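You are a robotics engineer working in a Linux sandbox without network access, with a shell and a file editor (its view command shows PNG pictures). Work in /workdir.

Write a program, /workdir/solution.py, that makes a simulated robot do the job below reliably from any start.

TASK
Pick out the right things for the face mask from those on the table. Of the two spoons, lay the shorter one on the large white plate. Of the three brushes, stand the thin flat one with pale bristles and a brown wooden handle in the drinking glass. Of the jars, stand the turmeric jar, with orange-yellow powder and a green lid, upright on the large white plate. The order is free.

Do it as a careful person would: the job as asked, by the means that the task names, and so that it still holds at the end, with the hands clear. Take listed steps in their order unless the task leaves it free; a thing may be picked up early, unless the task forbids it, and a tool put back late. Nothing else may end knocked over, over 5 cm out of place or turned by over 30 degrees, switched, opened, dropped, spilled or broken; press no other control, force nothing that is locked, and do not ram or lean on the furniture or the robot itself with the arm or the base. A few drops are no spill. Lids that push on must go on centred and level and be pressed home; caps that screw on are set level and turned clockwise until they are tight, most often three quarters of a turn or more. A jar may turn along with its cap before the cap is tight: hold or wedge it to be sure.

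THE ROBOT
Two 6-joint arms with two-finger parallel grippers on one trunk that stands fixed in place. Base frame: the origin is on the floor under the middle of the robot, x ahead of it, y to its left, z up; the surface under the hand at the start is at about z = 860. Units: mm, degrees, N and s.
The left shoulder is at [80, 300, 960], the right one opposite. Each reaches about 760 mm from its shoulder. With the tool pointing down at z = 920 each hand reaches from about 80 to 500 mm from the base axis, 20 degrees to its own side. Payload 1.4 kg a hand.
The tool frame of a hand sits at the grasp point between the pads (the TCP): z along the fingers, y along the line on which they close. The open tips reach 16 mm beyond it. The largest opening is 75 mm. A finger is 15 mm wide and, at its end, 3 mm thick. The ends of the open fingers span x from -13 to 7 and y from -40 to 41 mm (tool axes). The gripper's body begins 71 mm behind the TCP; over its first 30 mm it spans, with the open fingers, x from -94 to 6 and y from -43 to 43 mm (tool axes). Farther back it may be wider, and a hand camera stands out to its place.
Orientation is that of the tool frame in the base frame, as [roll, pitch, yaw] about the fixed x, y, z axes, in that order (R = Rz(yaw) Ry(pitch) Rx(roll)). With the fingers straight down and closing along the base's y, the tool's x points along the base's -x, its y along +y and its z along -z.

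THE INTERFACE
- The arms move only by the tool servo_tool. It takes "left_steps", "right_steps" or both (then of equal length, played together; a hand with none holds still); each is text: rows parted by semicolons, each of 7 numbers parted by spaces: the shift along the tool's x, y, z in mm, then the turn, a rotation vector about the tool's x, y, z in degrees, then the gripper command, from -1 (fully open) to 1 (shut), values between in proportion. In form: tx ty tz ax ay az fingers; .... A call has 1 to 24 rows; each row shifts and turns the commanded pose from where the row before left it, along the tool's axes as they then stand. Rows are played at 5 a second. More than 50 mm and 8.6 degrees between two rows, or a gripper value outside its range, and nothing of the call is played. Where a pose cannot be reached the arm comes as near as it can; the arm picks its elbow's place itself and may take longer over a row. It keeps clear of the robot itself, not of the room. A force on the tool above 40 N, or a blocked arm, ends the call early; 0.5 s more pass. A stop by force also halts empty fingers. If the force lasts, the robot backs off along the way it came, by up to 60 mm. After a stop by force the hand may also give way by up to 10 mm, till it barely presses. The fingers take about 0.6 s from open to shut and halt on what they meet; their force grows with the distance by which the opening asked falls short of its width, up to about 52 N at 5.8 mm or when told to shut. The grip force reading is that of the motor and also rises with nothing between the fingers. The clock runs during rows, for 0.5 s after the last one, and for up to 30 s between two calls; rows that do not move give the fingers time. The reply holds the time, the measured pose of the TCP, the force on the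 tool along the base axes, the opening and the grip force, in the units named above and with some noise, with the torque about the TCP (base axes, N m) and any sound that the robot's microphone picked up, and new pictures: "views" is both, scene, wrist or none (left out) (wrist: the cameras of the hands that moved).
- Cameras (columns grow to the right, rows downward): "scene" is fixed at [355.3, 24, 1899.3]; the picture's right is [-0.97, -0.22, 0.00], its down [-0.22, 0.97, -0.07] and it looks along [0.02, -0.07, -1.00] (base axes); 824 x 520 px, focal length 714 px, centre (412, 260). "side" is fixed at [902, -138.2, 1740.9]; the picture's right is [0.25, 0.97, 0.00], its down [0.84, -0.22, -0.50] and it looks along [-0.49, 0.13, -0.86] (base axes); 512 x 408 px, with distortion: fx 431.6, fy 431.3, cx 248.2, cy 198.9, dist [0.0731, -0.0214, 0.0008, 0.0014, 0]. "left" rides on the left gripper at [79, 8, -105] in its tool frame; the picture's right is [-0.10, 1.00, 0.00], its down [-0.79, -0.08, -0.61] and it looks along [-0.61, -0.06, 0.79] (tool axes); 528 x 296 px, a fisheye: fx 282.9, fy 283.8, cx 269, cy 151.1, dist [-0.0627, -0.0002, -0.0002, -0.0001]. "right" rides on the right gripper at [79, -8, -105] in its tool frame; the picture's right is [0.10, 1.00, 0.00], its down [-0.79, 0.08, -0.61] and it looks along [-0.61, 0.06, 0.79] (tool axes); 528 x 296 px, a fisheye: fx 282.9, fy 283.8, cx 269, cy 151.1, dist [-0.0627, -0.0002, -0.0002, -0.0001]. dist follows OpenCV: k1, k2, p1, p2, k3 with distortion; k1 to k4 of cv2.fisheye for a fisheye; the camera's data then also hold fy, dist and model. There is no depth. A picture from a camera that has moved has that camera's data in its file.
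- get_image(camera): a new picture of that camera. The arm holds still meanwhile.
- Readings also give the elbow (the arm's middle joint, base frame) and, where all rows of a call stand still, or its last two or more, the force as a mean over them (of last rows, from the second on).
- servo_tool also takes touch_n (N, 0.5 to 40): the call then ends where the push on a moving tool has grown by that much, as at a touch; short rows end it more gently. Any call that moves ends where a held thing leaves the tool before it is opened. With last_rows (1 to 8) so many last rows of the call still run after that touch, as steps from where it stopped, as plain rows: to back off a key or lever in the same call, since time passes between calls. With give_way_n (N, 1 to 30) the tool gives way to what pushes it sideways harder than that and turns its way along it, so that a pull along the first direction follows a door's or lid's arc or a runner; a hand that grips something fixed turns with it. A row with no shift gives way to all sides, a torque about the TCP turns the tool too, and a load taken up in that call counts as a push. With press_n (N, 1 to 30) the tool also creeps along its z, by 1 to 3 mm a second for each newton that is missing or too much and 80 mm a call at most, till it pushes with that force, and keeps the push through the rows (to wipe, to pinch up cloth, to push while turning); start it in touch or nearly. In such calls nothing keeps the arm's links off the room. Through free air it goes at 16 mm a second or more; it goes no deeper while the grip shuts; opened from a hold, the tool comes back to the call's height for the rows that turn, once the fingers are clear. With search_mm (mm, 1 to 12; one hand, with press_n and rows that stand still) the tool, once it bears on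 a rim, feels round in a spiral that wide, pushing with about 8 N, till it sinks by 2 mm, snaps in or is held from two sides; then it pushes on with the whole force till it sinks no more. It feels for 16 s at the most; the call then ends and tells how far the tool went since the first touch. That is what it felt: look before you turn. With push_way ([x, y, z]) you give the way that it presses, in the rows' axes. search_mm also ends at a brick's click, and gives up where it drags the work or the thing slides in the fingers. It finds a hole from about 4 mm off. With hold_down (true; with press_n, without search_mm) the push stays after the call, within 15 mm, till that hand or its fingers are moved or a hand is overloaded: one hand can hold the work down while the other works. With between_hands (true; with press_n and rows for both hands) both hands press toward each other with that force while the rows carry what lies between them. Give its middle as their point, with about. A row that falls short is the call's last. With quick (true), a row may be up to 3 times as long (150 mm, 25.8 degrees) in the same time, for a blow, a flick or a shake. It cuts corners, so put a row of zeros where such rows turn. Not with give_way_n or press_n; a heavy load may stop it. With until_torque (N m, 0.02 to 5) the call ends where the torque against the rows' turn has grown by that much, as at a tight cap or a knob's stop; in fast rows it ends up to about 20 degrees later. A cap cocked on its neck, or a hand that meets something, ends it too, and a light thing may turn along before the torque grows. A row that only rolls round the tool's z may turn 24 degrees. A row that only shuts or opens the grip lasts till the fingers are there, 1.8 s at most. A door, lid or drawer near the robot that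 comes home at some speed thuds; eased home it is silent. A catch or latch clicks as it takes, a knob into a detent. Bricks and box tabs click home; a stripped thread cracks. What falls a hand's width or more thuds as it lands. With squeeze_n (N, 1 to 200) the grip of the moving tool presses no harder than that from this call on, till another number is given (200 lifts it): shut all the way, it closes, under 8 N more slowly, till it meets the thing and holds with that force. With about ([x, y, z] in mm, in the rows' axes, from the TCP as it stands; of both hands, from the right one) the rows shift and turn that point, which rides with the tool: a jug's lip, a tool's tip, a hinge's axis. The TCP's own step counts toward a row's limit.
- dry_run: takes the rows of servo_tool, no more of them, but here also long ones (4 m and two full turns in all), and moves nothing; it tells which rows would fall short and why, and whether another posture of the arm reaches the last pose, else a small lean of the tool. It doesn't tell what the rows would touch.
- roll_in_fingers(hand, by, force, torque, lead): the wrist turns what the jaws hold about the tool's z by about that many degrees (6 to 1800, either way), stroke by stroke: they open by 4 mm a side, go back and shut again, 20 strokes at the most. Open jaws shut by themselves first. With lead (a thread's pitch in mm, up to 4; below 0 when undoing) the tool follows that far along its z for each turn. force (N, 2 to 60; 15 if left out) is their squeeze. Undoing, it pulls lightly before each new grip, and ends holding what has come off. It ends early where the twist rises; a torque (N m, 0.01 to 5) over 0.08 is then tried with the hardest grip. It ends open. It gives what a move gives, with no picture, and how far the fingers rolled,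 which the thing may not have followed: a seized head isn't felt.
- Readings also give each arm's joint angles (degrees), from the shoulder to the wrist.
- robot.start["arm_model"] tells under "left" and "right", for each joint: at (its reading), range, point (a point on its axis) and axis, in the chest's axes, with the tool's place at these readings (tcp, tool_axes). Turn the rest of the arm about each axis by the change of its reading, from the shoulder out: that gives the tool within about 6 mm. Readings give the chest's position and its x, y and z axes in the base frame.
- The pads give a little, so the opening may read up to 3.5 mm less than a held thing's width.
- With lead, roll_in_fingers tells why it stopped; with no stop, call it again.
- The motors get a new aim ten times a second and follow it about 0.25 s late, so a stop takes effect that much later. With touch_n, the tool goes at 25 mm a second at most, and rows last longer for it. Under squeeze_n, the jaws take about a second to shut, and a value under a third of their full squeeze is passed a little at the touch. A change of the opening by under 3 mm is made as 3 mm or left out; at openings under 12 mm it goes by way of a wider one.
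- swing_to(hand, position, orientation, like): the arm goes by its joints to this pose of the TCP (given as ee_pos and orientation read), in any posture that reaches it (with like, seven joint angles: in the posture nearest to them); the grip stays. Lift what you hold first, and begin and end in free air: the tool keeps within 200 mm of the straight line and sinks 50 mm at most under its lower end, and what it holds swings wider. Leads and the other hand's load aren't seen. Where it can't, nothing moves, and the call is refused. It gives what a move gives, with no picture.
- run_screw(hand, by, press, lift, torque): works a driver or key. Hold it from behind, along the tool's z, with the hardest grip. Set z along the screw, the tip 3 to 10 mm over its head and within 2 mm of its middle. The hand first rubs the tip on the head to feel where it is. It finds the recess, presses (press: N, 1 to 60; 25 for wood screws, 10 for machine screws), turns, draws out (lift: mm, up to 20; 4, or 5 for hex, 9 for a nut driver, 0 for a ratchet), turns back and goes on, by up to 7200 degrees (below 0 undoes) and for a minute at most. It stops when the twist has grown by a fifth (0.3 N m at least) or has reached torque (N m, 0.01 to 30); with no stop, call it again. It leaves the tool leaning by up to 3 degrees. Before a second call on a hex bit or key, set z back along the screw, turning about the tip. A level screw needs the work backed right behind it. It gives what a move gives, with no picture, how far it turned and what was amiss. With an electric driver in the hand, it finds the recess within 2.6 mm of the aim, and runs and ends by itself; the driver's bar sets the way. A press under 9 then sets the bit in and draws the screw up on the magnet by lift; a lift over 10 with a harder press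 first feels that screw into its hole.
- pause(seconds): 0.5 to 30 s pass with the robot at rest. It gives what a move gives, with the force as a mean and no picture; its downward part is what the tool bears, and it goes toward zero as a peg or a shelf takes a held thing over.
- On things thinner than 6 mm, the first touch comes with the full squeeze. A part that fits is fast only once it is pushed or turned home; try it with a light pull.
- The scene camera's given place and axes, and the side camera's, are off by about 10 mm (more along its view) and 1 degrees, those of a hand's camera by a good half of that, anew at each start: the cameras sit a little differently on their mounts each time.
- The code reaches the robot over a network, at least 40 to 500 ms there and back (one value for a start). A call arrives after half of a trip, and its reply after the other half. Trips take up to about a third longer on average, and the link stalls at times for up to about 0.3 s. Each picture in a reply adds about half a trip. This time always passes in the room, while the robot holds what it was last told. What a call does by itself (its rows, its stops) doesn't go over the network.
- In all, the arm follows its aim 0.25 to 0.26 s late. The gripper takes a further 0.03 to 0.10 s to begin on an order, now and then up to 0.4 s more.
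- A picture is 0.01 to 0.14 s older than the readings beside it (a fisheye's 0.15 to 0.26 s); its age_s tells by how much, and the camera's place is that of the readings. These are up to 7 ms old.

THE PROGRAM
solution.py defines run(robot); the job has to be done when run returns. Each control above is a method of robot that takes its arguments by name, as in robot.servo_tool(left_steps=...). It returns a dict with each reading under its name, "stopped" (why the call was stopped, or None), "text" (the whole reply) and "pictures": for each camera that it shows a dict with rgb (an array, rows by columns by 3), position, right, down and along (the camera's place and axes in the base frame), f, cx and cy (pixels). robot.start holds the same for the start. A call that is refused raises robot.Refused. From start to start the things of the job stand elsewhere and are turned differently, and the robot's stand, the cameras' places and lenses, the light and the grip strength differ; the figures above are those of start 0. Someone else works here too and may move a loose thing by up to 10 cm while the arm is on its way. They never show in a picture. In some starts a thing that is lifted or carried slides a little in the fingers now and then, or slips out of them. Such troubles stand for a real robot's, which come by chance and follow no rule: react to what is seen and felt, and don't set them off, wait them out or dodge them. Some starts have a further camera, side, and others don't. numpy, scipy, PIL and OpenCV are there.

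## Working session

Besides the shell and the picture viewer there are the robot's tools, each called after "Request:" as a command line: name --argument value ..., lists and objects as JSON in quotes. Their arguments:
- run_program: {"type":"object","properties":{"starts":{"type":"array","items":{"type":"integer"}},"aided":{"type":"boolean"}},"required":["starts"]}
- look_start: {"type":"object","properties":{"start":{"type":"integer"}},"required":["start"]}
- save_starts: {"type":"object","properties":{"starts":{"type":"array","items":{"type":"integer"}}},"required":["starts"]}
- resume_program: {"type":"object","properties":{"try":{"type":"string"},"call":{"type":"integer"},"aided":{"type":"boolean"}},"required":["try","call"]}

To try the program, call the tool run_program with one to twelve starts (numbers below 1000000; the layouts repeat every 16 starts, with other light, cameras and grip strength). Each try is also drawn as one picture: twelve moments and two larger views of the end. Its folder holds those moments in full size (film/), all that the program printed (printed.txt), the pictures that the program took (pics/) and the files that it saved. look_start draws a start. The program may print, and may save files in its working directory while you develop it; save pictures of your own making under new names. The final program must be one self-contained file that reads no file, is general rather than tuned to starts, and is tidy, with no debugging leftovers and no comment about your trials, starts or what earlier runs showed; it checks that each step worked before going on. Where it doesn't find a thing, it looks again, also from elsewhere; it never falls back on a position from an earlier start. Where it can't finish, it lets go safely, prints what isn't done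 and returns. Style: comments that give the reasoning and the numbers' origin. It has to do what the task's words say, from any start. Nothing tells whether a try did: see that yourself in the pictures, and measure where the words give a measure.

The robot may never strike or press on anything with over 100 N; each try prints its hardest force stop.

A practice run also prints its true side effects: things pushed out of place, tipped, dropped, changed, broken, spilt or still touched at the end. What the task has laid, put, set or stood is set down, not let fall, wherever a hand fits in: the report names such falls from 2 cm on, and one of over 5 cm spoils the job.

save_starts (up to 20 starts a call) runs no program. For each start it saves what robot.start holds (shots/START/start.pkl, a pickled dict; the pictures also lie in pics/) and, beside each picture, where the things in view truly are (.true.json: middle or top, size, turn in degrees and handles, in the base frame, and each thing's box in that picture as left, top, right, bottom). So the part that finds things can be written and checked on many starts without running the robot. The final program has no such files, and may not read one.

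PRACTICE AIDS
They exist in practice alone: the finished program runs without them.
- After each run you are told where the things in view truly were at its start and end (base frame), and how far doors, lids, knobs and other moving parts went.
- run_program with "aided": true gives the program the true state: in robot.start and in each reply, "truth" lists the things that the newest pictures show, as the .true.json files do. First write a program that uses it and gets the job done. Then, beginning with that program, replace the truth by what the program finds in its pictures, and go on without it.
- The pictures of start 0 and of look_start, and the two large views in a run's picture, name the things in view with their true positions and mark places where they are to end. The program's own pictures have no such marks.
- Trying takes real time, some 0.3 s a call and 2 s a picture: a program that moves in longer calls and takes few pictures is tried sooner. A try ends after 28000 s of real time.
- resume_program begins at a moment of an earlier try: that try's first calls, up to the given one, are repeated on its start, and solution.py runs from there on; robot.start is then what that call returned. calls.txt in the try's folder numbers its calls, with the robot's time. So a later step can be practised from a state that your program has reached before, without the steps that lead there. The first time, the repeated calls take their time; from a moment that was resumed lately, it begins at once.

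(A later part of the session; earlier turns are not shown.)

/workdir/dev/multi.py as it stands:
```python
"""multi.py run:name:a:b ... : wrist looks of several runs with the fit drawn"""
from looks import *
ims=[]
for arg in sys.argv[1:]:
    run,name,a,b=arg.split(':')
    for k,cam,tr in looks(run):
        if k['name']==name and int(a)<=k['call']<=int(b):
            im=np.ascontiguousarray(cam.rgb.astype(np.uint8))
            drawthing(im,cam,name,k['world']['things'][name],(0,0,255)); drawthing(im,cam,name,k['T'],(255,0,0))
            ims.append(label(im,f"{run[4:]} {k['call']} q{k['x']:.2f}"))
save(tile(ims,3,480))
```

```bash
cd /workdir; wc -l dev/src/*.py solution.py
```

```text
    90 dev/src/00_head.py
   123 dev/src/10_arm.py
   531 dev/src/20_vision.py
   102 dev/src/25_world.py
   311 dev/src/30_plan.py
   185 dev/src/40_hand.py
   394 dev/src/50_job.py
  1790 solution.py
  3526 total
```

```bash
cd /workdir; cat dev/src/50_job.py
```

```text
# ---------------------------------------------------------------------------------- the job
WORDS = {"spoon": "lay the shorter spoon on the plate",
         "jar": "stand the turmeric jar on the plate",
         "brush": "stand the flat brush in the glass"}
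# The spoon's handle is a thin strip held by its edges, which a hard grip flips over.
SQUEEZE = {"spoon": 12.0, "jar": 200.0, "brush": 200.0}
# Where to look for what the fixed camera doesn't show: all of the table that is in reach.
LOOK_OUTS = [(440, -300), (440, -80), (440, 80), (440, 300), (660, -200), (660, 200)]
ATTEMPTS = 8


def parking_pose(side):
    """Up and out to its own side, where the arm hides nothing of the table's middle."""
    return forward(side, np.array([48.0 * np.sign(BASE[side][1]), -8, 100, 62, 0, 0]))


def view_pose(side, point, distances, headings, posts, steep=True):
    """A pose, clear of everything, in which the point shows just above the fingertips in the
    hand's camera. Of what lies flat a steep view tells the most, as far as the reach allows."""
    sight = np.array([-0.48, 0.0, 0.88])        # 9 degrees above the camera's axis
    distance, heading, lean, outward = grid(distances, headings, np.arange(-20, 46, 12.0),
                                            np.arange(0, 49, 12.0))
    swing = np.degrees(np.arctan2(*(point - BASE[side])[1::-1]))
    poses = (shift(point) @ turn(2, swing) @ turn(1, -outward) @ turn(2, heading - swing)
             @ turn(1, -lean) @ DOWN @ shift([-79, 0, 105] - distance[:, None] * sight))
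    slant = np.degrees(np.arccos(-poses[:, 2, :3] @ sight))
    cost = (risk(slack_of(side, poses) - 5, hand_gap(poses, FULL_OPENING, posts) - 30)
            + ((slant - (25 if steep else 58)) / 70) ** 2 + (outward / 120) ** 2 + distance / 800)
    return poses[cost.argmin()]


class Job:
    def __init__(self, robot):
        self.robot = robot
        self.hands = {side: Hand(robot, side) for side in BASE}
        self.world = World(np.array(robot.start["pictures"]["scene"]["position"], float))
        # The fixed camera is off by up to 35 mm at the table. Each thing that a hand comes to
        # tells by how much: `as_seen` has its place by that camera alone.
        self.offsets, self.doubted, self.as_seen = [], np.zeros(3), {}
        self.attempts = dict.fromkeys(GOAL, 0)

    # ------------------------------------------------------------------------------ looking
    def scene_map(self, around=None):
        """All of the table in reach, or the part round one of the things."""
        camera = Camera(self.robot.get_image(camera="scene")["pictures"]["scene"])
        camera.pose = shift(self.world.offset) @ camera.pose
        for hand in self.hands.values():
            if not (hand.load and hand.load[0] == "brush"):
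                camera.hide(hand.pose, hand_balls(hand.opening) + [0, 0, 0, 18])
        if around is None:
            return Map(camera, (200, -620), (900, 620), 1.5)
        middle = self.world.things[around][:2, 3]
        return Map(camera, middle - 250, middle + 250, 1.5)

    def survey(self):
        """Map the table anew, with the hands parked. What the fixed camera doesn't show in two
        pictures is looked for with the hands' cameras."""
        world = self.world
        world.set_offset(self.trusted_offset())
        for _ in range(2):
            world.forget()
            view = self.scene_map()
            missing = [name for name in world.SURE if not world.note(view, name)]
            if not missing:
                break
        self.as_seen = {name: T[:3, 3] - world.offset for name, T in world.things.items()}
        world.note_the_rest(view)
        missing = [name for name in missing if self.attempts.get(name, 0) < ATTEMPTS]
        if missing:
            self.look_around(missing)
            world.note_the_rest(view)

    def look_around(self, missing):
        world = self.world
        for x, y in [T[:2, 3] for name, T in world.last.items() if name in missing] + LOOK_OUTS:
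            hand = self.hands["left" if y > 0 else "right"]
            hand.asked = FULL_OPENING
            try:
                # What is missing may be as high as a jar, and anywhere.
                hand.travel(view_pose(hand.side, np.array([x, y, TABLE]), [300.0, 350.0, 400.0],
                                      np.arange(-120, 121, 30.0), np.array([[x, y, 0, 400, 960.0]])),
                            world, wanted=80)
                view = Map(hand.look(), (max(x - 220, 240), y - 220), (x + 220, y + 220), 1.5)
                missing = [name for name in missing if not world.note(view, name)]
            except Setback:
                pass
            self.park(hand)
            if not missing:
                break

    def locate(self, hand, name, within, level=None):
        """Put a thing's place right by the hand's camera, given that it is `within` so many mm
        of where it is thought to be. `level` is the table's height by the readings, if known."""
        camera, expected = hand.look(), self.world.things[name]
        if name == "jar":
            T, quality = find_jar(camera, expected, within, close=within < 50)
        else:
            T, quality = find_flat(Map(camera, expected[:2, 3] - 200, expected[:2, 3] + 200, 1.0,
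                                       level or expected[2, 3], close=True), name, expected, within)
        dev(self, "locate", hand, name, T, quality)  # DEV
        # The jar scores as little as 0.25 where its label is toward the camera.
        if quality < (0.12 if name == "jar" else 0.28) or norm((T - expected)[:2, 3]) > within + 10:
            raise Setback(f"the {name} is not where it was")
        if name != "jar" and (name == "spoon" or level is None):
            # In a slanting view, an error in the hand's height looks like one of distance. So
            # along the line of sight, the fit counts by the square of the view's steepness.
            ray = unit(T[:3, 3] - camera.pose[:3, 3]) * [1, 1, 0]
            T = shift(-ray * (ray @ (T - expected)[:3, 3]) * (0.4 if within > 50 else 1)) @ T
        self.world.things[name] = T
        axis = 2 if name == "jar" else 0
        if T[:3, axis] @ expected[:3, axis] < np.cos(np.radians(15)):
            raise Setback(f"the {name} points another way than it seemed")
        return T

    def calibrate(self, name, final):
        """Take the fixed camera's error from a thing whose place a hand has just put right.
        Much more than expected may also mean that the thing was moved since the survey, so
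        that is believed only when it comes out twice."""
        if name not in self.as_seen:
            return
        T = self.world.things[name]
        new = (T[:3, 3] - self.as_seen[name]) * [1, 1, 0]
        if not final and self.offsets and norm(new - self.trusted_offset()) > 25:
            return
        if final:
            dev(self, "offset", None, name, None, new.round())  # DEV
            if min(norm(new - self.trusted_offset()), 2 * norm(new - self.doubted)) > 30:
                self.doubted = new
                raise Setback(f"the {name} may have been moved")
            self.offsets.append(new)
        self.world.set_offset(self.trusted_offset() if final else new)
        self.world.things[name] = T

    def trusted_offset(self):
        return np.mean(self.offsets[-3:], 0) if self.offsets else np.zeros(3)

    def goal_has_moved(self, view, name):
        """Whether the plate or the glass, partly behind the hand, now shows somewhere else."""
        goal = GOAL[name]
        T, quality = (find_plate if goal == "plate" else find_glass)(view)
        away = norm((T - self.world.things[goal])[:2, 3])
        dev(self, "goal", None, goal, T, quality)  # DEV
        # Under the hand the plate scores 0.4 to 0.6 and the glass 0.65 and more; rings that
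        # are neither score up to 0.3 and 0.4.
        if quality < (0.34 if goal == "plate" else 0.5) or not 15 < away < 140:
            return False
        for rider in ("spoon", "jar"):
            if goal == "plate" and rider != name and self.world.on_plate(rider):
                self.world.things[rider] = T @ inv(self.world.things[goal]) @ self.world.things[rider]
        self.world.things[goal] = T
        return True

    # ------------------------------------------------------------------------------- moving
    def rise(self, hand, height):
        """Lift the fingertips straight up; far out, the tool has to lean outward for that."""
        outward = np.cross(unit((hand.pose[:3, 3] - BASE[hand.side]) * [1, 1, 0]), UP)
        tip = carry(hand.pose, FINGERTIP)
        poses = np.array([shift(tip + height * UP) @ twist(lean * outward) @ shift(-tip) @ hand.pose
                          for lean in range(0, 31, 5)])
        hand.line(poses[np.minimum(slack_of(hand.side, poses), 8).argmax()])

    def park(self, hand):
        for _ in range(3):
            try:
                return hand.travel(parking_pose(hand.side), self.world)
            except Setback:
                try:
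                    self.rise(hand, 50)
                except Setback:
                    pass

    def approach(self, hand, plan):
        """Go in by two looks, one from above everything and one from close by."""
        name, world = plan.name, self.world
        T, hand.asked = world.things[name], FULL_OPENING
        hand.travel(view_pose(hand.side, carry(T, [0, 0, 45 * (name == "jar")]), [220.0, 250.0, 290.0],
                              [yaw_of(T @ plan.grasp @ turn(2, 90)) - 90], world.posts(),
                              steep=name != "jar" or on_side(name, T)), world)
        # The thing may be further off than usual if the fixed camera is, hence the wider search.
        T = self.locate(hand, name, 55 + 20 * min(self.attempts[name], 3))
        self.calibrate(name, final=False)
        if pick_risk(hand.side, name, (T @ plan.grasp)[None], world.posts(but=name))[0] > plan.cost + 0.6:
            better = choose_plan(world, name, [hand.side])
            dev(self, "plan", None, name, None, better)  # DEV
            if better is None:
                raise Setback(f"the {name} is out of this hand's reach")
            plan.grasp, plan.places_of = better.grasp, better.places_of
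        hand.asked = OPEN_TO[name]
        hand.travel(near_pose(name, T @ plan.grasp), world, wanted=20)
        for _ in range(3):
            hand.move(near_pose(name, T @ plan.grasp), tolerance=4)
            before, T = T, self.locate(hand, name, 40)
            if norm((T - before)[:2, 3]) < 10:
                break

    def close_in(self, hand, plan, back):
        """Bring the open fingers round the thing, `back` mm toward its handle's end from the
        plan, and check that in the picture. Gives the grasp as it then is."""
        name, wanted = plan.name, shift(-back, 0, 0) @ plan.grasp
        T = self.world.things[name]
        for attempt in range(3):
            if name == "jar":
                hand.move(T @ wanted, step=10)
                T = self.locate(hand, name, 30)
            else:
                if attempt:
                    hand.move(shift(0, 0, 14) @ hand.pose, tolerance=6)
                    hand.move(shift(0, 0, 14) @ T @ wanted, tolerance=4)
                if not hand.touch_down(T @ wanted, 20, 24):
                    raise Setback("the fingers have not met the table")
                T = self.locate(hand, name, 40, level=carry(hand.pose, FINGERTIP)[2])
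            off = carry(inv(T) @ hand.pose, FINGERTIP) - carry(wanted, FINGERTIP)
            dev(self, "off", hand, name, T, off)  # DEV
            # Closing, the fingers push the thing to their middle and turn it their way. Along
            # the brush, the edge of a finger is only 4 mm from the ferrule.
            if name == "jar" and norm(off) < 8 + 3 * attempt:
                return shift(off - wanted[:3, 1] * (wanted[:3, 1] @ off)) @ wanted
            if name != "jar" and abs(off[1]) < 8 and (
                    -6 < off[0] < 4 if plan.places_of is brush_places else abs(off[0]) < 12):
                return shift(off[0], 0, 0) @ wanted
        raise Setback(f"the fingers do not come to the {name}")

    def pick(self, hand, plan):
        """Take the thing; gives the places that it may be taken to."""
        name = plan.name
        self.approach(hand, plan)
        for back in (0.0, 6.0, 10.0):
            grasp = self.close_in(hand, plan, back)
            if not back:
                self.calibrate(name, final=True)
            places = plan.places_of(self.world)
            if name != "jar":       # a finger pressed on the table would stick as they close
                hand.ease(-2.0)
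            hand.squeeze = SQUEEZE[name]
            hand.grip(0, 7)
            dev(self, "grip", hand, name, None, hand.opening)  # DEV
            # On the wood the grip reads 5 to 6; with a finger on the ferrule it reads 8 to 10,
            # and the brush swings in it when it is stood up.
            if name != "brush" or places.eye is None or not 7.3 < hand.opening < 24 or back == 10:
                break
            hand.grip(OPEN_TO[name])
            hand.move(shift(0, 0, 14) @ hand.pose, tolerance=6)
        if not hand.holds(name) or (name == "jar" and hand.opening < 2 * JAR_RADIUS - 6):
            hand.grip(OPEN_TO[name])
            raise Setback(f"the fingers have missed the {name}")
        hand.load, hand.gripped_at = (name, grasp), hand.opening
        return places

    def lift(self, hand, origin):
        """Raise what the hand holds to the height at which it is carried; near the table's
        edge, straight up."""
        thing, balls = hand.pose @ inv(hand.load[1]), BALLS[hand.load[0]]
        rise = gap_to_table(origin, balls) + HOVER[2, 3] - gap_to_table(thing, balls)
        if rise > 8:
            nearer = HOVER[0, 3] * ramp(self.world.table_under(thing[:3, 3]), 50, 90)
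            hand.move(shift(nearer, 0, rise) @ hand.pose, tolerance=6, step=12)

    def aim_tip(self, hand, view, above):
        """Bring the brush's tip over the middle of the glass, as the fixed camera sees both.
        Gives the shift that this took. If the tip doesn't show, the readings have to do."""
        total, grasp = np.zeros(3), hand.load[1]
        for _ in range(3):
            error, quality = find_held_tip(view, hand.pose @ inv(grasp))
            dev(self, "tip", hand, "brush", error, quality)  # DEV
            if quality < 0.3:
                break
            total = -error
            if norm((hand.pose - above @ grasp)[:2, 3] + error[:2]) < 10:
                break
            hand.move(shift(total) @ above @ grasp, tolerance=4)
            view = self.scene_map("glass")
        return shift(total)

    def place(self, hand, places_of, places):
        """Carry the load to the best of the places, and set it down there by touch."""
        (name, grasp), world = hand.load, self.world
        for _ in range(3):
            i = best_place(hand.side, name, grasp, places, world.posts(but=name),
                           limit=2 * LAST_RESORT)[1]
            if i is None:
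                raise Setback(f"no place for the {name} is in reach")
            rest, above = places.rest[i], places.above[i]
            hand.travel(above @ grasp, world)
            hand.move(above @ grasp, tolerance=6)
            view = self.scene_map(GOAL[name])
            if not self.goal_has_moved(view, name):
                break
            places = places_of(world)
        if places.eye is not None:
            rest = self.aim_tip(hand, view, above) @ rest
        # With the tool near level, the hand is up to 20 mm lower than it reads. A brush deep in
        # the glass may slide in the fingers rather than stall them, and is let go anyway.
        touched = hand.touch_down(rest @ grasp, *((26, 14) if places.eye is not None else (16, 28)))
        dev(self, "down", hand, name, rest, touched)  # DEV
        if not touched and places.eye is None:
            raise Setback(f"the {name} has not touched down")
        self.let_go(hand)
        world.things[name] = rest

    def let_go(self, hand):
        """Open a little, and draw the fingers off, up and back."""
        name, hand.load = hand.load[0], None
        hand.ease(1.0)
        hand.grip(min(max(HELD_AT[name], hand.opening) + 22, FULL_OPENING), 5)
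        hand.line(shift(0, 0, 12) @ hand.aim, step=10)
        hand.line(shift(0, 0, 12) @ hand.aim @ shift(0, 0, -65), step=14)

    def transfer(self, plan):
        """One carry. If it can't be finished, the thing is put back where it was."""
        hand, name = self.hands[plan.side], plan.name
        places_of, places = plan.places_of, self.pick(hand, plan)
        origin = self.world.things[name]
        for attempt in range(4):
            try:
                self.lift(hand, origin)
                return self.place(hand, places_of, places)
            except Slid:
                dev(self, "slid", hand, name, None, 0)  # DEV
                # By the lid it is held badly: where it can stand, it is set down and taken anew.
                foot = shift(*(hand.pose @ inv(hand.load[1]))[:2, 3], TABLE)
                if min(gap_to_posts(foot[None], BALLS[name], self.world.posts(but=name))[0],
                       self.world.table_under(foot[:3, 3]) - JAR_RADIUS) > 2:
                    raise
            except Setback as trouble:
                if isinstance(trouble, Dropped) or not hand.load or attempt == 3:
                    raise
                dev(self, "trouble", hand, name, None, trouble)  # DEV
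                if attempt:
                    places = Places(origin[None], (HOVER @ origin)[None], np.zeros(1))
                    places_of = lambda world: places
        raise Setback(f"the {name} keeps sliding")

    def recover(self, hand):
        """After a setback: set down what is still held, and get the fingers clear."""
        for _ in range(3):
            try:
                if hand.load and hand.holds(hand.load[0]) and hand.grip_force > 3:
                    height = gap_to_table(hand.pose @ inv(hand.load[1]), BALLS[hand.load[0]])
                    hand.touch_down(shift(0, 0, -height) @ hand.pose, height, 25)
                    return self.let_go(hand)
                hand.load = None
                hand.grip(min(hand.opening + 15, FULL_OPENING))
                return hand.line(shift(0, 0, 30) @ hand.pose @ shift(0, 0, -45), step=14)
            except Setback:
                pass
        hand.load = None

    def next_plan(self, todo):
        """A plan for the first thing that has one. The spoon comes before the jar, which would
        stand in its way on the plate."""
        for name in todo:
            if all(needed in self.world.things for needed in (name, "plate", GOAL[name])):
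                plan = choose_plan(self.world, name)
                if plan:
                    return plan
        for name in todo:
            self.attempts[name] += ATTEMPTS // 2
        return None

    def do(self):
        for hand in self.hands.values():
            try:
                self.rise(hand, 120)
            except Setback:
                pass
            self.park(hand)
        # Each round begins with a new look at the table, which checks all that was done so far.
        while True:
            self.survey()
            dev(self, "survey", None, None, None, 0)  # DEV
            todo = [name for name in GOAL
                    if not self.world.done(name) and self.attempts[name] < ATTEMPTS]
            if not todo:
                break
            plan = self.next_plan(todo)
            dev(self, "plan", None, plan and plan.name, None, plan)  # DEV
            if plan is None:
                continue
            name = plan.name
            hand = self.hands[plan.side]
            try:
                self.transfer(plan)
            except Setback as trouble:
                dev(self, "setback", hand, name, None, trouble)  # DEV
                self.recover(hand)
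            self.attempts[name] += 1
            self.park(hand)
        for name in GOAL:
            if not self.world.done(name):
                print("Not done:", WORDS[name])


def run(robot):
    Job(robot).do()
```

```bash
cd /workdir; cat dev/src/00_head.py dev/src/10_arm.py dev/src/25_world.py
```

```text
"""Lay the teaspoon and stand the turmeric jar on the plate; stand the mask brush in the glass.

The fixed camera maps the table. A planner picks, for each thing, the hand and the grasp with
which both ends of the carry are in reach. The hand's own camera then guides the grasp, since
the arm's readings are off by some degrees, and things are set down by touch.
Units are mm, degrees and N. A pose is a 4 x 4 matrix in the base frame.
"""
import cv2
import numpy as np
from scipy.ndimage import binary_fill_holes
from scipy.spatial.transform import Rotation

# ------------------------------------------------------------------------------ the things
TABLE = 860.0
# Sizes as measured on the things. A thing's origin is on the table under its middle; the x
# axis of the spoon and the brush runs from the handle to the head.
PLATE_RADIUS, PLATE_RIM, PLATE_FLAT, PLATE_FLOOR = 111.5, 22.0, 97.0, 6.0
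GLASS_RADIUS, GLASS_RIM, GLASS_FLOOR = 38.8, 92.0, 12.0
JAR_RADIUS, JAR_TOP, LID_RADIUS, LID_HEIGHT = 31.0, 96.0, 26.5, 13.0
BRUSH_TIP = np.array([-80.5, 0.0, 4.0])
SPOON_OUTLINE = np.array([[-70.0, 0, 0], [68, 0, 0], [50, 13, 0], [50, -13, 0]])
GOAL = {"spoon": "plate", "jar": "plate", "brush": "glass"}
UP = np.array([0.0, 0.0, 1.0])


class Setback(Exception):
    """A step did not work. The job is taken up again from a new look at the table."""


# -------------------------------------------------------------------------------- geometry
def turn(axis, degrees):
    """Poses that turn about the x (0), y (1) or z (2) axis, one for each angle given."""
    a = np.radians(degrees)
    i, j = (axis + 1) % 3, (axis + 2) % 3
    T = np.zeros(np.shape(a) + (4, 4)) + np.eye(4)
    T[..., i, i] = T[..., j, j] = np.cos(a)
    T[..., j, i], T[..., i, j] = np.sin(a), -np.sin(a)
    return T


def shift(x, y=None, z=None):
    """Poses that only shift, from vectors or from their three parts."""
    v = np.asarray(x, float) if y is None else np.stack(np.broadcast_arrays(x, y, z), -1)
    T = np.zeros(v.shape[:-1] + (4, 4)) + np.eye(4)
    T[..., :3, 3] = v
    return T


def twist(degrees):
    """The pose that turns by a rotation vector."""
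    T = np.eye(4)
    T[:3, :3] = Rotation.from_rotvec(degrees, degrees=True).as_matrix()
    return T


def rotation_of(T):
    return Rotation.from_matrix(T[..., :3, :3]).as_rotvec(degrees=True)


def yaw_of(T):
    return np.degrees(np.arctan2(T[..., 1, 0], T[..., 0, 0]))


def carry(T, points):
    """Points given in the frames T, in the frame that T is given in."""
    return np.asarray(points, float) @ np.swapaxes(T[..., :3, :3], -1, -2) + (
        T[..., None, :3, 3] if np.ndim(points) > 1 else T[..., :3, 3])


def norm(v):
    return np.linalg.norm(v, axis=-1)


def unit(v):
    return v / (norm(v)[..., None] + 1e-9)


def grid(*axes):
    """Every combination of the values given, as one flat array for each axis."""
    return [a.ravel() for a in np.meshgrid(*axes, indexing="ij")]


inv = np.linalg.inv
ON_SIDE = shift(0, 0, JAR_RADIUS - 1) @ turn(1, 90) @ shift(0, 0, -JAR_TOP / 2)


def on_side(name, T):
    """Whether this is the jar, and has toppled."""
    return name == "jar" and T[2, 2] < 0.7

# --------------------------------------------------------------------------- arm kinematics
# Link lengths and joint ranges are those of robot.start["arm_model"]. Joints here: swing,
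# shoulder, elbow, wrist pitch, wrist yaw (0 when straight) and roll, alike for both arms.
BASE = {"left": np.array([60.0, 300.0, 960.0]), "right": np.array([60.0, -300.0, 960.0])}
SHOULDER_AHEAD, UPPER_ARM, FOREARM, ELBOW_CRANK, WRIST_LINK = 20.0, 264.0, 252.3, 13.75, 74.0
WRIST_TO_TCP = np.array([44.0, 0.0, 166.3])
JOINT_LOW = np.array([-148.0, -88.0, 2.0, -88.0, -88.0, -118.0])
JOINT_HIGH = np.array([148.0, 118.0, 175.0, 88.0, 88.0, 118.0])
DOWN = np.diag([-1.0, 1.0, -1.0, 1.0])      # fingers down, the camera on the -x side
FINGERTIP = np.array([1.0, 0.0, 16.0])
FULL_OPENING = 75.0


def forward(side, q):
    """Tool poses for joint angles."""
    swing, shoulder, elbow, pitch, yaw, roll = np.moveaxis(q, -1, 0)
    return (shift(BASE[side]) @ turn(2, swing) @ shift(SHOULDER_AHEAD, 0, 0)
            @ turn(1, shoulder) @ shift(0, 0, UPPER_ARM)
            @ turn(1, elbow - ELBOW_CRANK) @ shift(0, 0, FOREARM)
            @ turn(1, pitch + ELBOW_CRANK) @ shift(0, 0, WRIST_LINK)
            @ turn(0, -yaw) @ turn(2, roll) @ shift(WRIST_TO_TCP))


def inverse(side, T):
    """Elbow-up joint angles for tool poses, and the slack: about how many mm each pose may
    move before it is out of reach. A degree to a joint's end counts as 3 mm, and the last
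    5 mm of the stretch, where the elbow turns ever faster, are not used."""
    wrist = carry(T, -WRIST_TO_TCP) - BASE[side]
    swing = np.arctan2(wrist[..., 1], wrist[..., 0])
    cos, sin = np.cos(swing)[..., None], np.sin(swing)[..., None]
    # How far each tool axis points outward in the arm's plane, and across that plane.
    outward = cos * T[..., 0, :3] + sin * T[..., 1, :3]
    across = cos * T[..., 1, :3] - sin * T[..., 0, :3]
    yaw = np.arcsin(np.clip(across[..., 2], -1, 1))
    pitch = np.arctan2(outward[..., 2], T[..., 2, 2]) % (2 * np.pi)
    roll = np.arctan2(across[..., 0], across[..., 1])
    out = norm(wrist[..., :2]) - SHOULDER_AHEAD - WRIST_LINK * np.sin(pitch)
    up = wrist[..., 2] - WRIST_LINK * np.cos(pitch)
    span = np.hypot(out, up)
    bend = np.arccos(np.clip((span ** 2 - UPPER_ARM ** 2 - FOREARM ** 2)
                             / (2 * UPPER_ARM * FOREARM), -1, 1))
    shoulder = np.arctan2(out, up) - np.arctan2(FOREARM * np.sin(bend),
                                                UPPER_ARM + FOREARM * np.cos(bend))
    elbow = bend + np.radians(ELBOW_CRANK)
    q = np.degrees(np.stack([swing, shoulder, elbow, pitch - shoulder - elbow, yaw, roll], -1))
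    to_ends = np.minimum(q - JOINT_LOW, JOINT_HIGH - q).min(-1)
    return q, np.minimum(UPPER_ARM + FOREARM - 5 - span, 3 * to_ends)


def slack_of(side, T):
    return inverse(side, T)[1]


# -------------------------------------------------------------------------------- clearance
def hand_balls(opening):
    """Balls (x, y, z, radius in tool axes) that cover the hand, taken from pictures of it.
    The first four cover the ends of the fingers."""
    finger = [(0, 2, 10, 6), (-4, 4, -5, 10), (-8, 6, -22, 15), (-14, 9, -42, 20),
              (-10, 12, -62, 19), (-45, 12, -64, 18), (-78, 12, -74, 17)]
    balls = [(x, s * (opening / 2 + y), z, r) for x, y, z, r in finger for s in (1, -1)]
    balls += [(x, y, -88, 20) for x in (-10, -44, -78) for y in (-27, 27)]       # the body
    balls += [(-44, 0, -125, 34), (-44, 0, -165, 36), (-44, 0, -205, 55)]        # the wrist
    balls += [(15, 0, -125, 12), (45, 0, -122, 12), (88, 0, -117, 23)]           # the camera
    return np.array(balls, float)


def _ring(radius, z, size):
    return [(radius * np.cos(a), radius * np.sin(a), z, size) for a in np.arange(8) * np.pi / 4]


BALLS = {
    "jar": np.array(_ring(22, 10, 10) + [(0, 0, 32, 32), (0, 0, 64, 32)]),
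    "spoon": np.array([(x, 0, 6, 6) for x in range(-64, 25, 15)] + [(63, 0, 7, 7)]
                      + [(x, y, 7, 7) for x in (37, 52) for y in (-8, 8)], float),
    "brush": np.array([(x, 0, 5, 5) for x in range(-76, 40, 14)]
                      + [(x, y, 5, 5) for x in (48, 62, 76) for y in (-6, 6)], float),
}


def posts_of(name, T):
    """A thing as upright obstacles: x, y, ring radius (0 when solid), half thickness, top."""
    x, y, z = T[:3, 3]
    if name == "plate":
        return np.array([[x, y, (PLATE_RADIUS + PLATE_FLAT) / 2,
                          (PLATE_RADIUS - PLATE_FLAT) / 2, z + PLATE_RIM]])
    if name == "glass":
        return np.array([[x, y, GLASS_RADIUS, 2.0, z + GLASS_RIM]])
    if name == "jar" and not on_side(name, T):
        return np.array([[x, y, 0.0, JAR_RADIUS, z + JAR_TOP]])
    if name == "brush" and T[2, 0] > 0.6:       # standing, it may topple to any side
        return np.array([[*carry(T, BRUSH_TIP + [40, 0, 0])[:2], 0.0, 55.0, TABLE + 150]])
    centres, radii = carry(T, BALLS[name][:, :3]), BALLS[name][:, 3]
    return np.column_stack([centres[:, :2], 0 * radii, radii, centres[:, 2] + radii])


def gap_to_posts(T, balls, posts):
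    """The least distance between the balls, placed at each of the poses T, and the posts."""
    centres = carry(T, balls[:, :3]).astype(np.float32)
    least = np.full(centres.shape[:-1], 200, np.float32)
    low, high = centres.reshape(-1, 3).min(0) - 100, centres.reshape(-1, 3).max(0) + 100
    for x, y, ring, half, top in posts.astype(np.float32):
        size = ring + half
        if low[0] - size < x < high[0] + size and low[1] - size < y < high[1] + size:
            beside = np.abs(np.hypot(centres[..., 0] - x, centres[..., 1] - y) - ring) - half
            above = centres[..., 2] - top
            least = np.minimum(least, np.where((beside > 0) & (above > 0),
                                               np.hypot(beside, above), np.maximum(beside, above)))
    return (least - balls[:, 3]).min(-1)


def gap_to_table(T, balls):
    return (carry(T, balls[:, :3])[..., 2] - balls[:, 3]).min(-1) - TABLE


def hand_gap(T, opening, posts):
    """Room round the hand. The fingers are meant to come down to the table; the rest is not,
    and it also stays off the robot's own shelf, which ends at x = 170, below the shoulders."""
    balls = hand_balls(opening)
    centres = carry(T, balls[:, :3])
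    shelf = (np.maximum(centres[..., 0] - 170, centres[..., 2] - 960) - balls[:, 3]).min(-1)
    return np.minimum(np.minimum(gap_to_posts(T, balls, posts), shelf),
                      gap_to_table(T, balls[8:]))

class World:
    """What stands where, in the frame of the arms' readings."""

    # The least score of a fit that is believed. True ones mostly score 0.8 and more, the other
    # spoon, brushes and jars under 0.4.
    SURE = {"plate": 0.45, "glass": 0.5, "jar": 0.45, "spoon": 0.58, "brush": 0.55}

    def __init__(self, eye):
        self.eye = eye                  # the fixed camera's place
        self.offset = np.zeros(3)       # what is added to the places that it sees
        self.things, self.last = {}, {}  # poses as now known, and as known before that
        self.clutter = np.zeros((0, 5))
        self.edge = shift(300, 0, TABLE)

    def forget(self):
        self.last.update(self.things)
        self.things = {}

    def note(self, view, name):
        """Look for a thing in a map; tells whether it is there. Where it last was, a poorer
        fit will do, the more so the more of it the jar hides."""
        if name in ("plate", "glass"):
            fits = [(find_plate if name == "plate" else find_glass)(view)]
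        elif name == "jar":
            fits = [find_jar(view.camera)]
        else:
            if "jar" in self.things:
                view.blank(carry(self.things["jar"], WHOLE_JAR))
            fits = [find_flat(view, name)]
            if name in self.last:
                T, quality = find_flat(view, name, self.last[name], 35)
                shown = sample(view.valid, view.pixels(carry(T, BALLS[name][:, :3]))).mean()
                fits.append((T, quality + 0.2 + 0.5 * min(1 - shown, 0.6)))
        if name == "brush" and "glass" in self.things:
            # Standing, it also passes for a brush that lies through the glass, which can't be.
            glass = self.things["glass"]
            fits = [(T, quality - 0.5 * (gap_to_posts(T, BALLS[name], posts_of("glass", glass)) < 0))
                    for T, quality in fits if T is not None]
            T, quality = find_standing_brush(view, glass)
            fits.append((T, quality + 0.2))
        T, quality = max(fits, key=lambda fit: fit[1])
        print("   note", name, [round(float(q), 2) for _, q in fits], None if T is None else T[:3, 3].round())  # DEV
        if quality < self.SURE[name]:
            return False
        self.things[name] = T
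        if name in BALLS and abs(T[2, 2]) > 0.99:
            T[2, 3] = TABLE + (PLATE_FLOOR if self.on_plate(name) else 0)
        return True

    def note_the_rest(self, view):
        """The table's edge, and all other things on it."""
        edge = find_edge(view)
        if edge is None:        # the table reaches at least as near as what is on it
            edge = shift(min([450.0] + [(p[:, 0] - p[:, 2] - p[:, 3]).min() for p in (
                posts_of(name, T) for name, T in self.things.items())]), 0, TABLE)
        self.edge = edge
        known = []
        for x, y, ring, half, top in self.posts(clutter=False):
            # 14 mm more all round take in the blur and the dark edge of its shadow.
            radius = ring + half + 14
            known.append(view.pixels(np.vstack([circle(radius, TABLE), circle(radius, top)]) + [x, y, 0]))
        free = (fill(view.valid.shape, known) == 0) & (self.table_under(view.points) > 12)
        jar = self.things.get("jar", np.eye(4))     # its shadow is as long as it is high
        self.clutter = find_clutter(view, free, norm(view.points - jar[:3, 3]) < JAR_TOP + 10)

    def set_offset(self, offset):
        """Move everything, when the fixed camera turns out to be off."""
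        by, self.offset = offset - self.offset, offset
        self.things = {name: shift(by) @ T for name, T in self.things.items()}
        self.clutter[:, :2] += by[:2]
        self.edge = shift(by) @ self.edge

    def posts(self, but=None, clutter=True):
        return np.concatenate([self.clutter[:None if clutter else 0]] + [
            posts_of(name, T) for name, T in self.things.items() if name != but])

    def table_under(self, points):
        """How far points are behind the table's front edge."""
        return carry(inv(self.edge), points)[..., 0]

    def off_plate_centre(self, points):
        return norm(points[..., :2] - self.things["plate"][:2, 3])

    def room(self, points):
        """How far points are from the table's edge and from the plate."""
        return np.minimum(self.table_under(points), self.off_plate_centre(points) - PLATE_RADIUS)

    def on_plate(self, name):
        return (name in self.things and "plate" in self.things
                and self.off_plate_centre(self.things[name][:3, 3]) < PLATE_FLAT)

    def done(self, name):
        """Whether the thing is as the task wants it, with 3 mm for the picture's error."""
        if name not in self.things or GOAL[name] not in self.things:
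            return False
        T = self.things[name]
        if name == "brush":
            return T[2, 0] > 0.6
        if name == "jar":
            return (not on_side(name, T)
                    and self.off_plate_centre(T[:3, 3]) < PLATE_FLAT - JAR_RADIUS + 8)
        return self.off_plate_centre(carry(T, SPOON_OUTLINE)).max() < PLATE_RADIUS + 3
```

```bash
cd /workdir; cat runs/020_start47/dbg.txt | cut -c1-200 | head -60; cd dev; python3 multi.py 020_start47:jar:40:70
```

```text
   note plate [0.97] [686. 113. 860.]
   note glass [1.0] [ 664. -115.  860.]
   note jar [0.76] [413.   3. 853.]
   note spoon [1.0] [462. 296. 860.]
   note brush [0.93, -0.4] [ 483. -219.  860.]
  5 t10 survey p[686. 113.] g[ 664. -115.] j[413.   3.] s[462. 296.] b[ 483. -219.]
  5 t10 plan spoon left cost 0.33 lean 20 direct
  7 t17 locate spoon q0.43 [481.1 312.9 860. ] y83 d[19.3 16.8  0. ] TRUE [479. 308. 867.] y82 t0
  9 t19 locate spoon q0.63 [474.4 310.3 860. ] y83 d[-6.7 -2.7  0. ] TRUE [479. 308. 867.] y82 t0
 20 t30 locate spoon q0.76 [477.3 313.  861.1] y84 d[2.7 1.3 1.1] TRUE [479. 308. 867.] y82 t0
 20 t30 off spoon [-0.3  2.3  0. ]
 20 t30 offset spoon [15. 16.  0.]
 22 t36 grip spoon 5.3 F14.2 offset [15.4 15.9]
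 28 t48 goal plate q0.48 [705.2 127.5 860. ] y0 d[ 3.4 -1.4  0. ] TRUE [709. 130. 871.] y40 t0
 35 t55 down spoon True rest [712.1 112.5 872.6] y-120 miss [ 5.1 -1.3  5.7] op 5.3 TRUE [713. 116. 874.] y-126 t33
   note plate [0.97] [701. 129. 860.]
   note glass [1.0] [ 679. -100.  860.]
   note jar [0.76] [429.  18. 856.]
   note spoon [0.89, 1.09] [713. 115. 860.]
   note brush [0.91, 1.11, -0.42] [ 498. -203.  860.]
 41 t66 survey p[701. 129.] g[ 679. -100.] j[429.  18.] sD[713. 115.] b[ 498. -203.]
 41 t66 plan jar left cost 0.13 lean 50 direct
 43 t72 locate jar q0.04 [444.8  -2.1 851.4] y0 d[ 16.  -20.3  -8.6] TRUE [432.  11. 906.] y-120 t0
 43 t72 setback jar the jar is not where it was at [380.8 100.9 989.9] op 74.9
   note plate [0.97] [701. 130. 860.]
   note glass [1.0] [ 679. -100.  860.]
   note jar [0.75] [429.  20. 856.]
   note spoon [0.89, 1.09] [714. 114. 860.]
   note brush [0.92, 1.12, -0.41] [ 498. -203.  860.]
 47 t81 survey p[701. 130.] g[ 679. -100.] j[429.  20.] sD[714. 114.] b[ 498. -203.]
 47 t81 plan jar left cost 0.12 lean 50 direct
 49 t86 locate jar q-0.01 [444.6  -0.8 851.5] y0 d[ 16.  -20.4  -8.5] TRUE [432.  11. 906.] y-120 t0
 49 t86 setback jar the jar is not where it was at [381.7 102.  987.6] op 74.9
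   note plate [0.96] [701. 129. 860.]
   note glass [1.0] [ 679. -100.  860.]
   note jar [0.75] [429.  18. 856.]
   note spoon [0.9, 1.1] [713. 114. 860.]
   note brush [0.92, 1.12, -0.42] [ 498. -203.  860.]
 53 t95 survey p[701. 129.] g[ 679. -100.] j[429.  18.] sD[713. 114.] b[ 498. -203.]
 53 t95 plan jar left cost 0.13 lean 50 direct
 55 t101 locate jar q0.09 [445.6  -1.6 851.5] y0 d[ 16.8 -19.9  -8.5] TRUE [432.  11. 906.] y-120 t0
 55 t101 setback jar the jar is not where it was at [382.7 100.2 988. ] op 74.9
   note plate [0.96] [702. 130. 860.]
   note glass [1.0] [ 679. -100.  860.]
   note jar [0.75] [429.  18. 856.]
   note spoon [0.89, 1.09] [713. 114. 860.]
   note brush [0.92, 1.12, -0.41] [ 498. -203.  860.]
 59 t109 survey p[702. 130.] g[ 679. -100.] j[429.  18.] sD[713. 114.] b[ 498. -203.]
 59 t109 plan jar left cost 0.13 lean 50 direct
 61 t115 locate jar q0.12 [443.2   0.9 853.6] y0 d[ 14.4 -17.3  -6.4] TRUE [432.  11. 906.] y-120 t0
 64 t119 locate jar q0.77 [434.7   2.3 863.3] y0 d[-8.6  1.4  9.7] TRUE [432.  11. 906.] y-120 t0
 69 t125 locate jar q0.89 [431.9   3.1 863.4] y0 d[-2.7  0.8  0.1] TRUE [432.  11. 906.] y-120 t0
 69 t125 off jar [ 2.  -0.6 -2.9]
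 69 t125 offset jar [19.  1.  0.]
 70 t128 grip jar 61.2 F58.9 offset [17.   8.4]
 81 t143 goal plate q0.67 [702.8 122.1 860. ] y0 d[-0.6  0.   0. ] TRUE [709. 130. 871.] y40 t0
 90 t153 down jar True rest [663.5 146.  866. ] y40 miss [ 5.1 -0.9  3.2] op 61.2 TRUE [668. 148. 913.] y-80 t1
   note plate [0.99] [703. 122. 860.]
   note glass [1.0] [ 680. -108.  860.]
   note jar [0.71] [669. 145. 856.]
```

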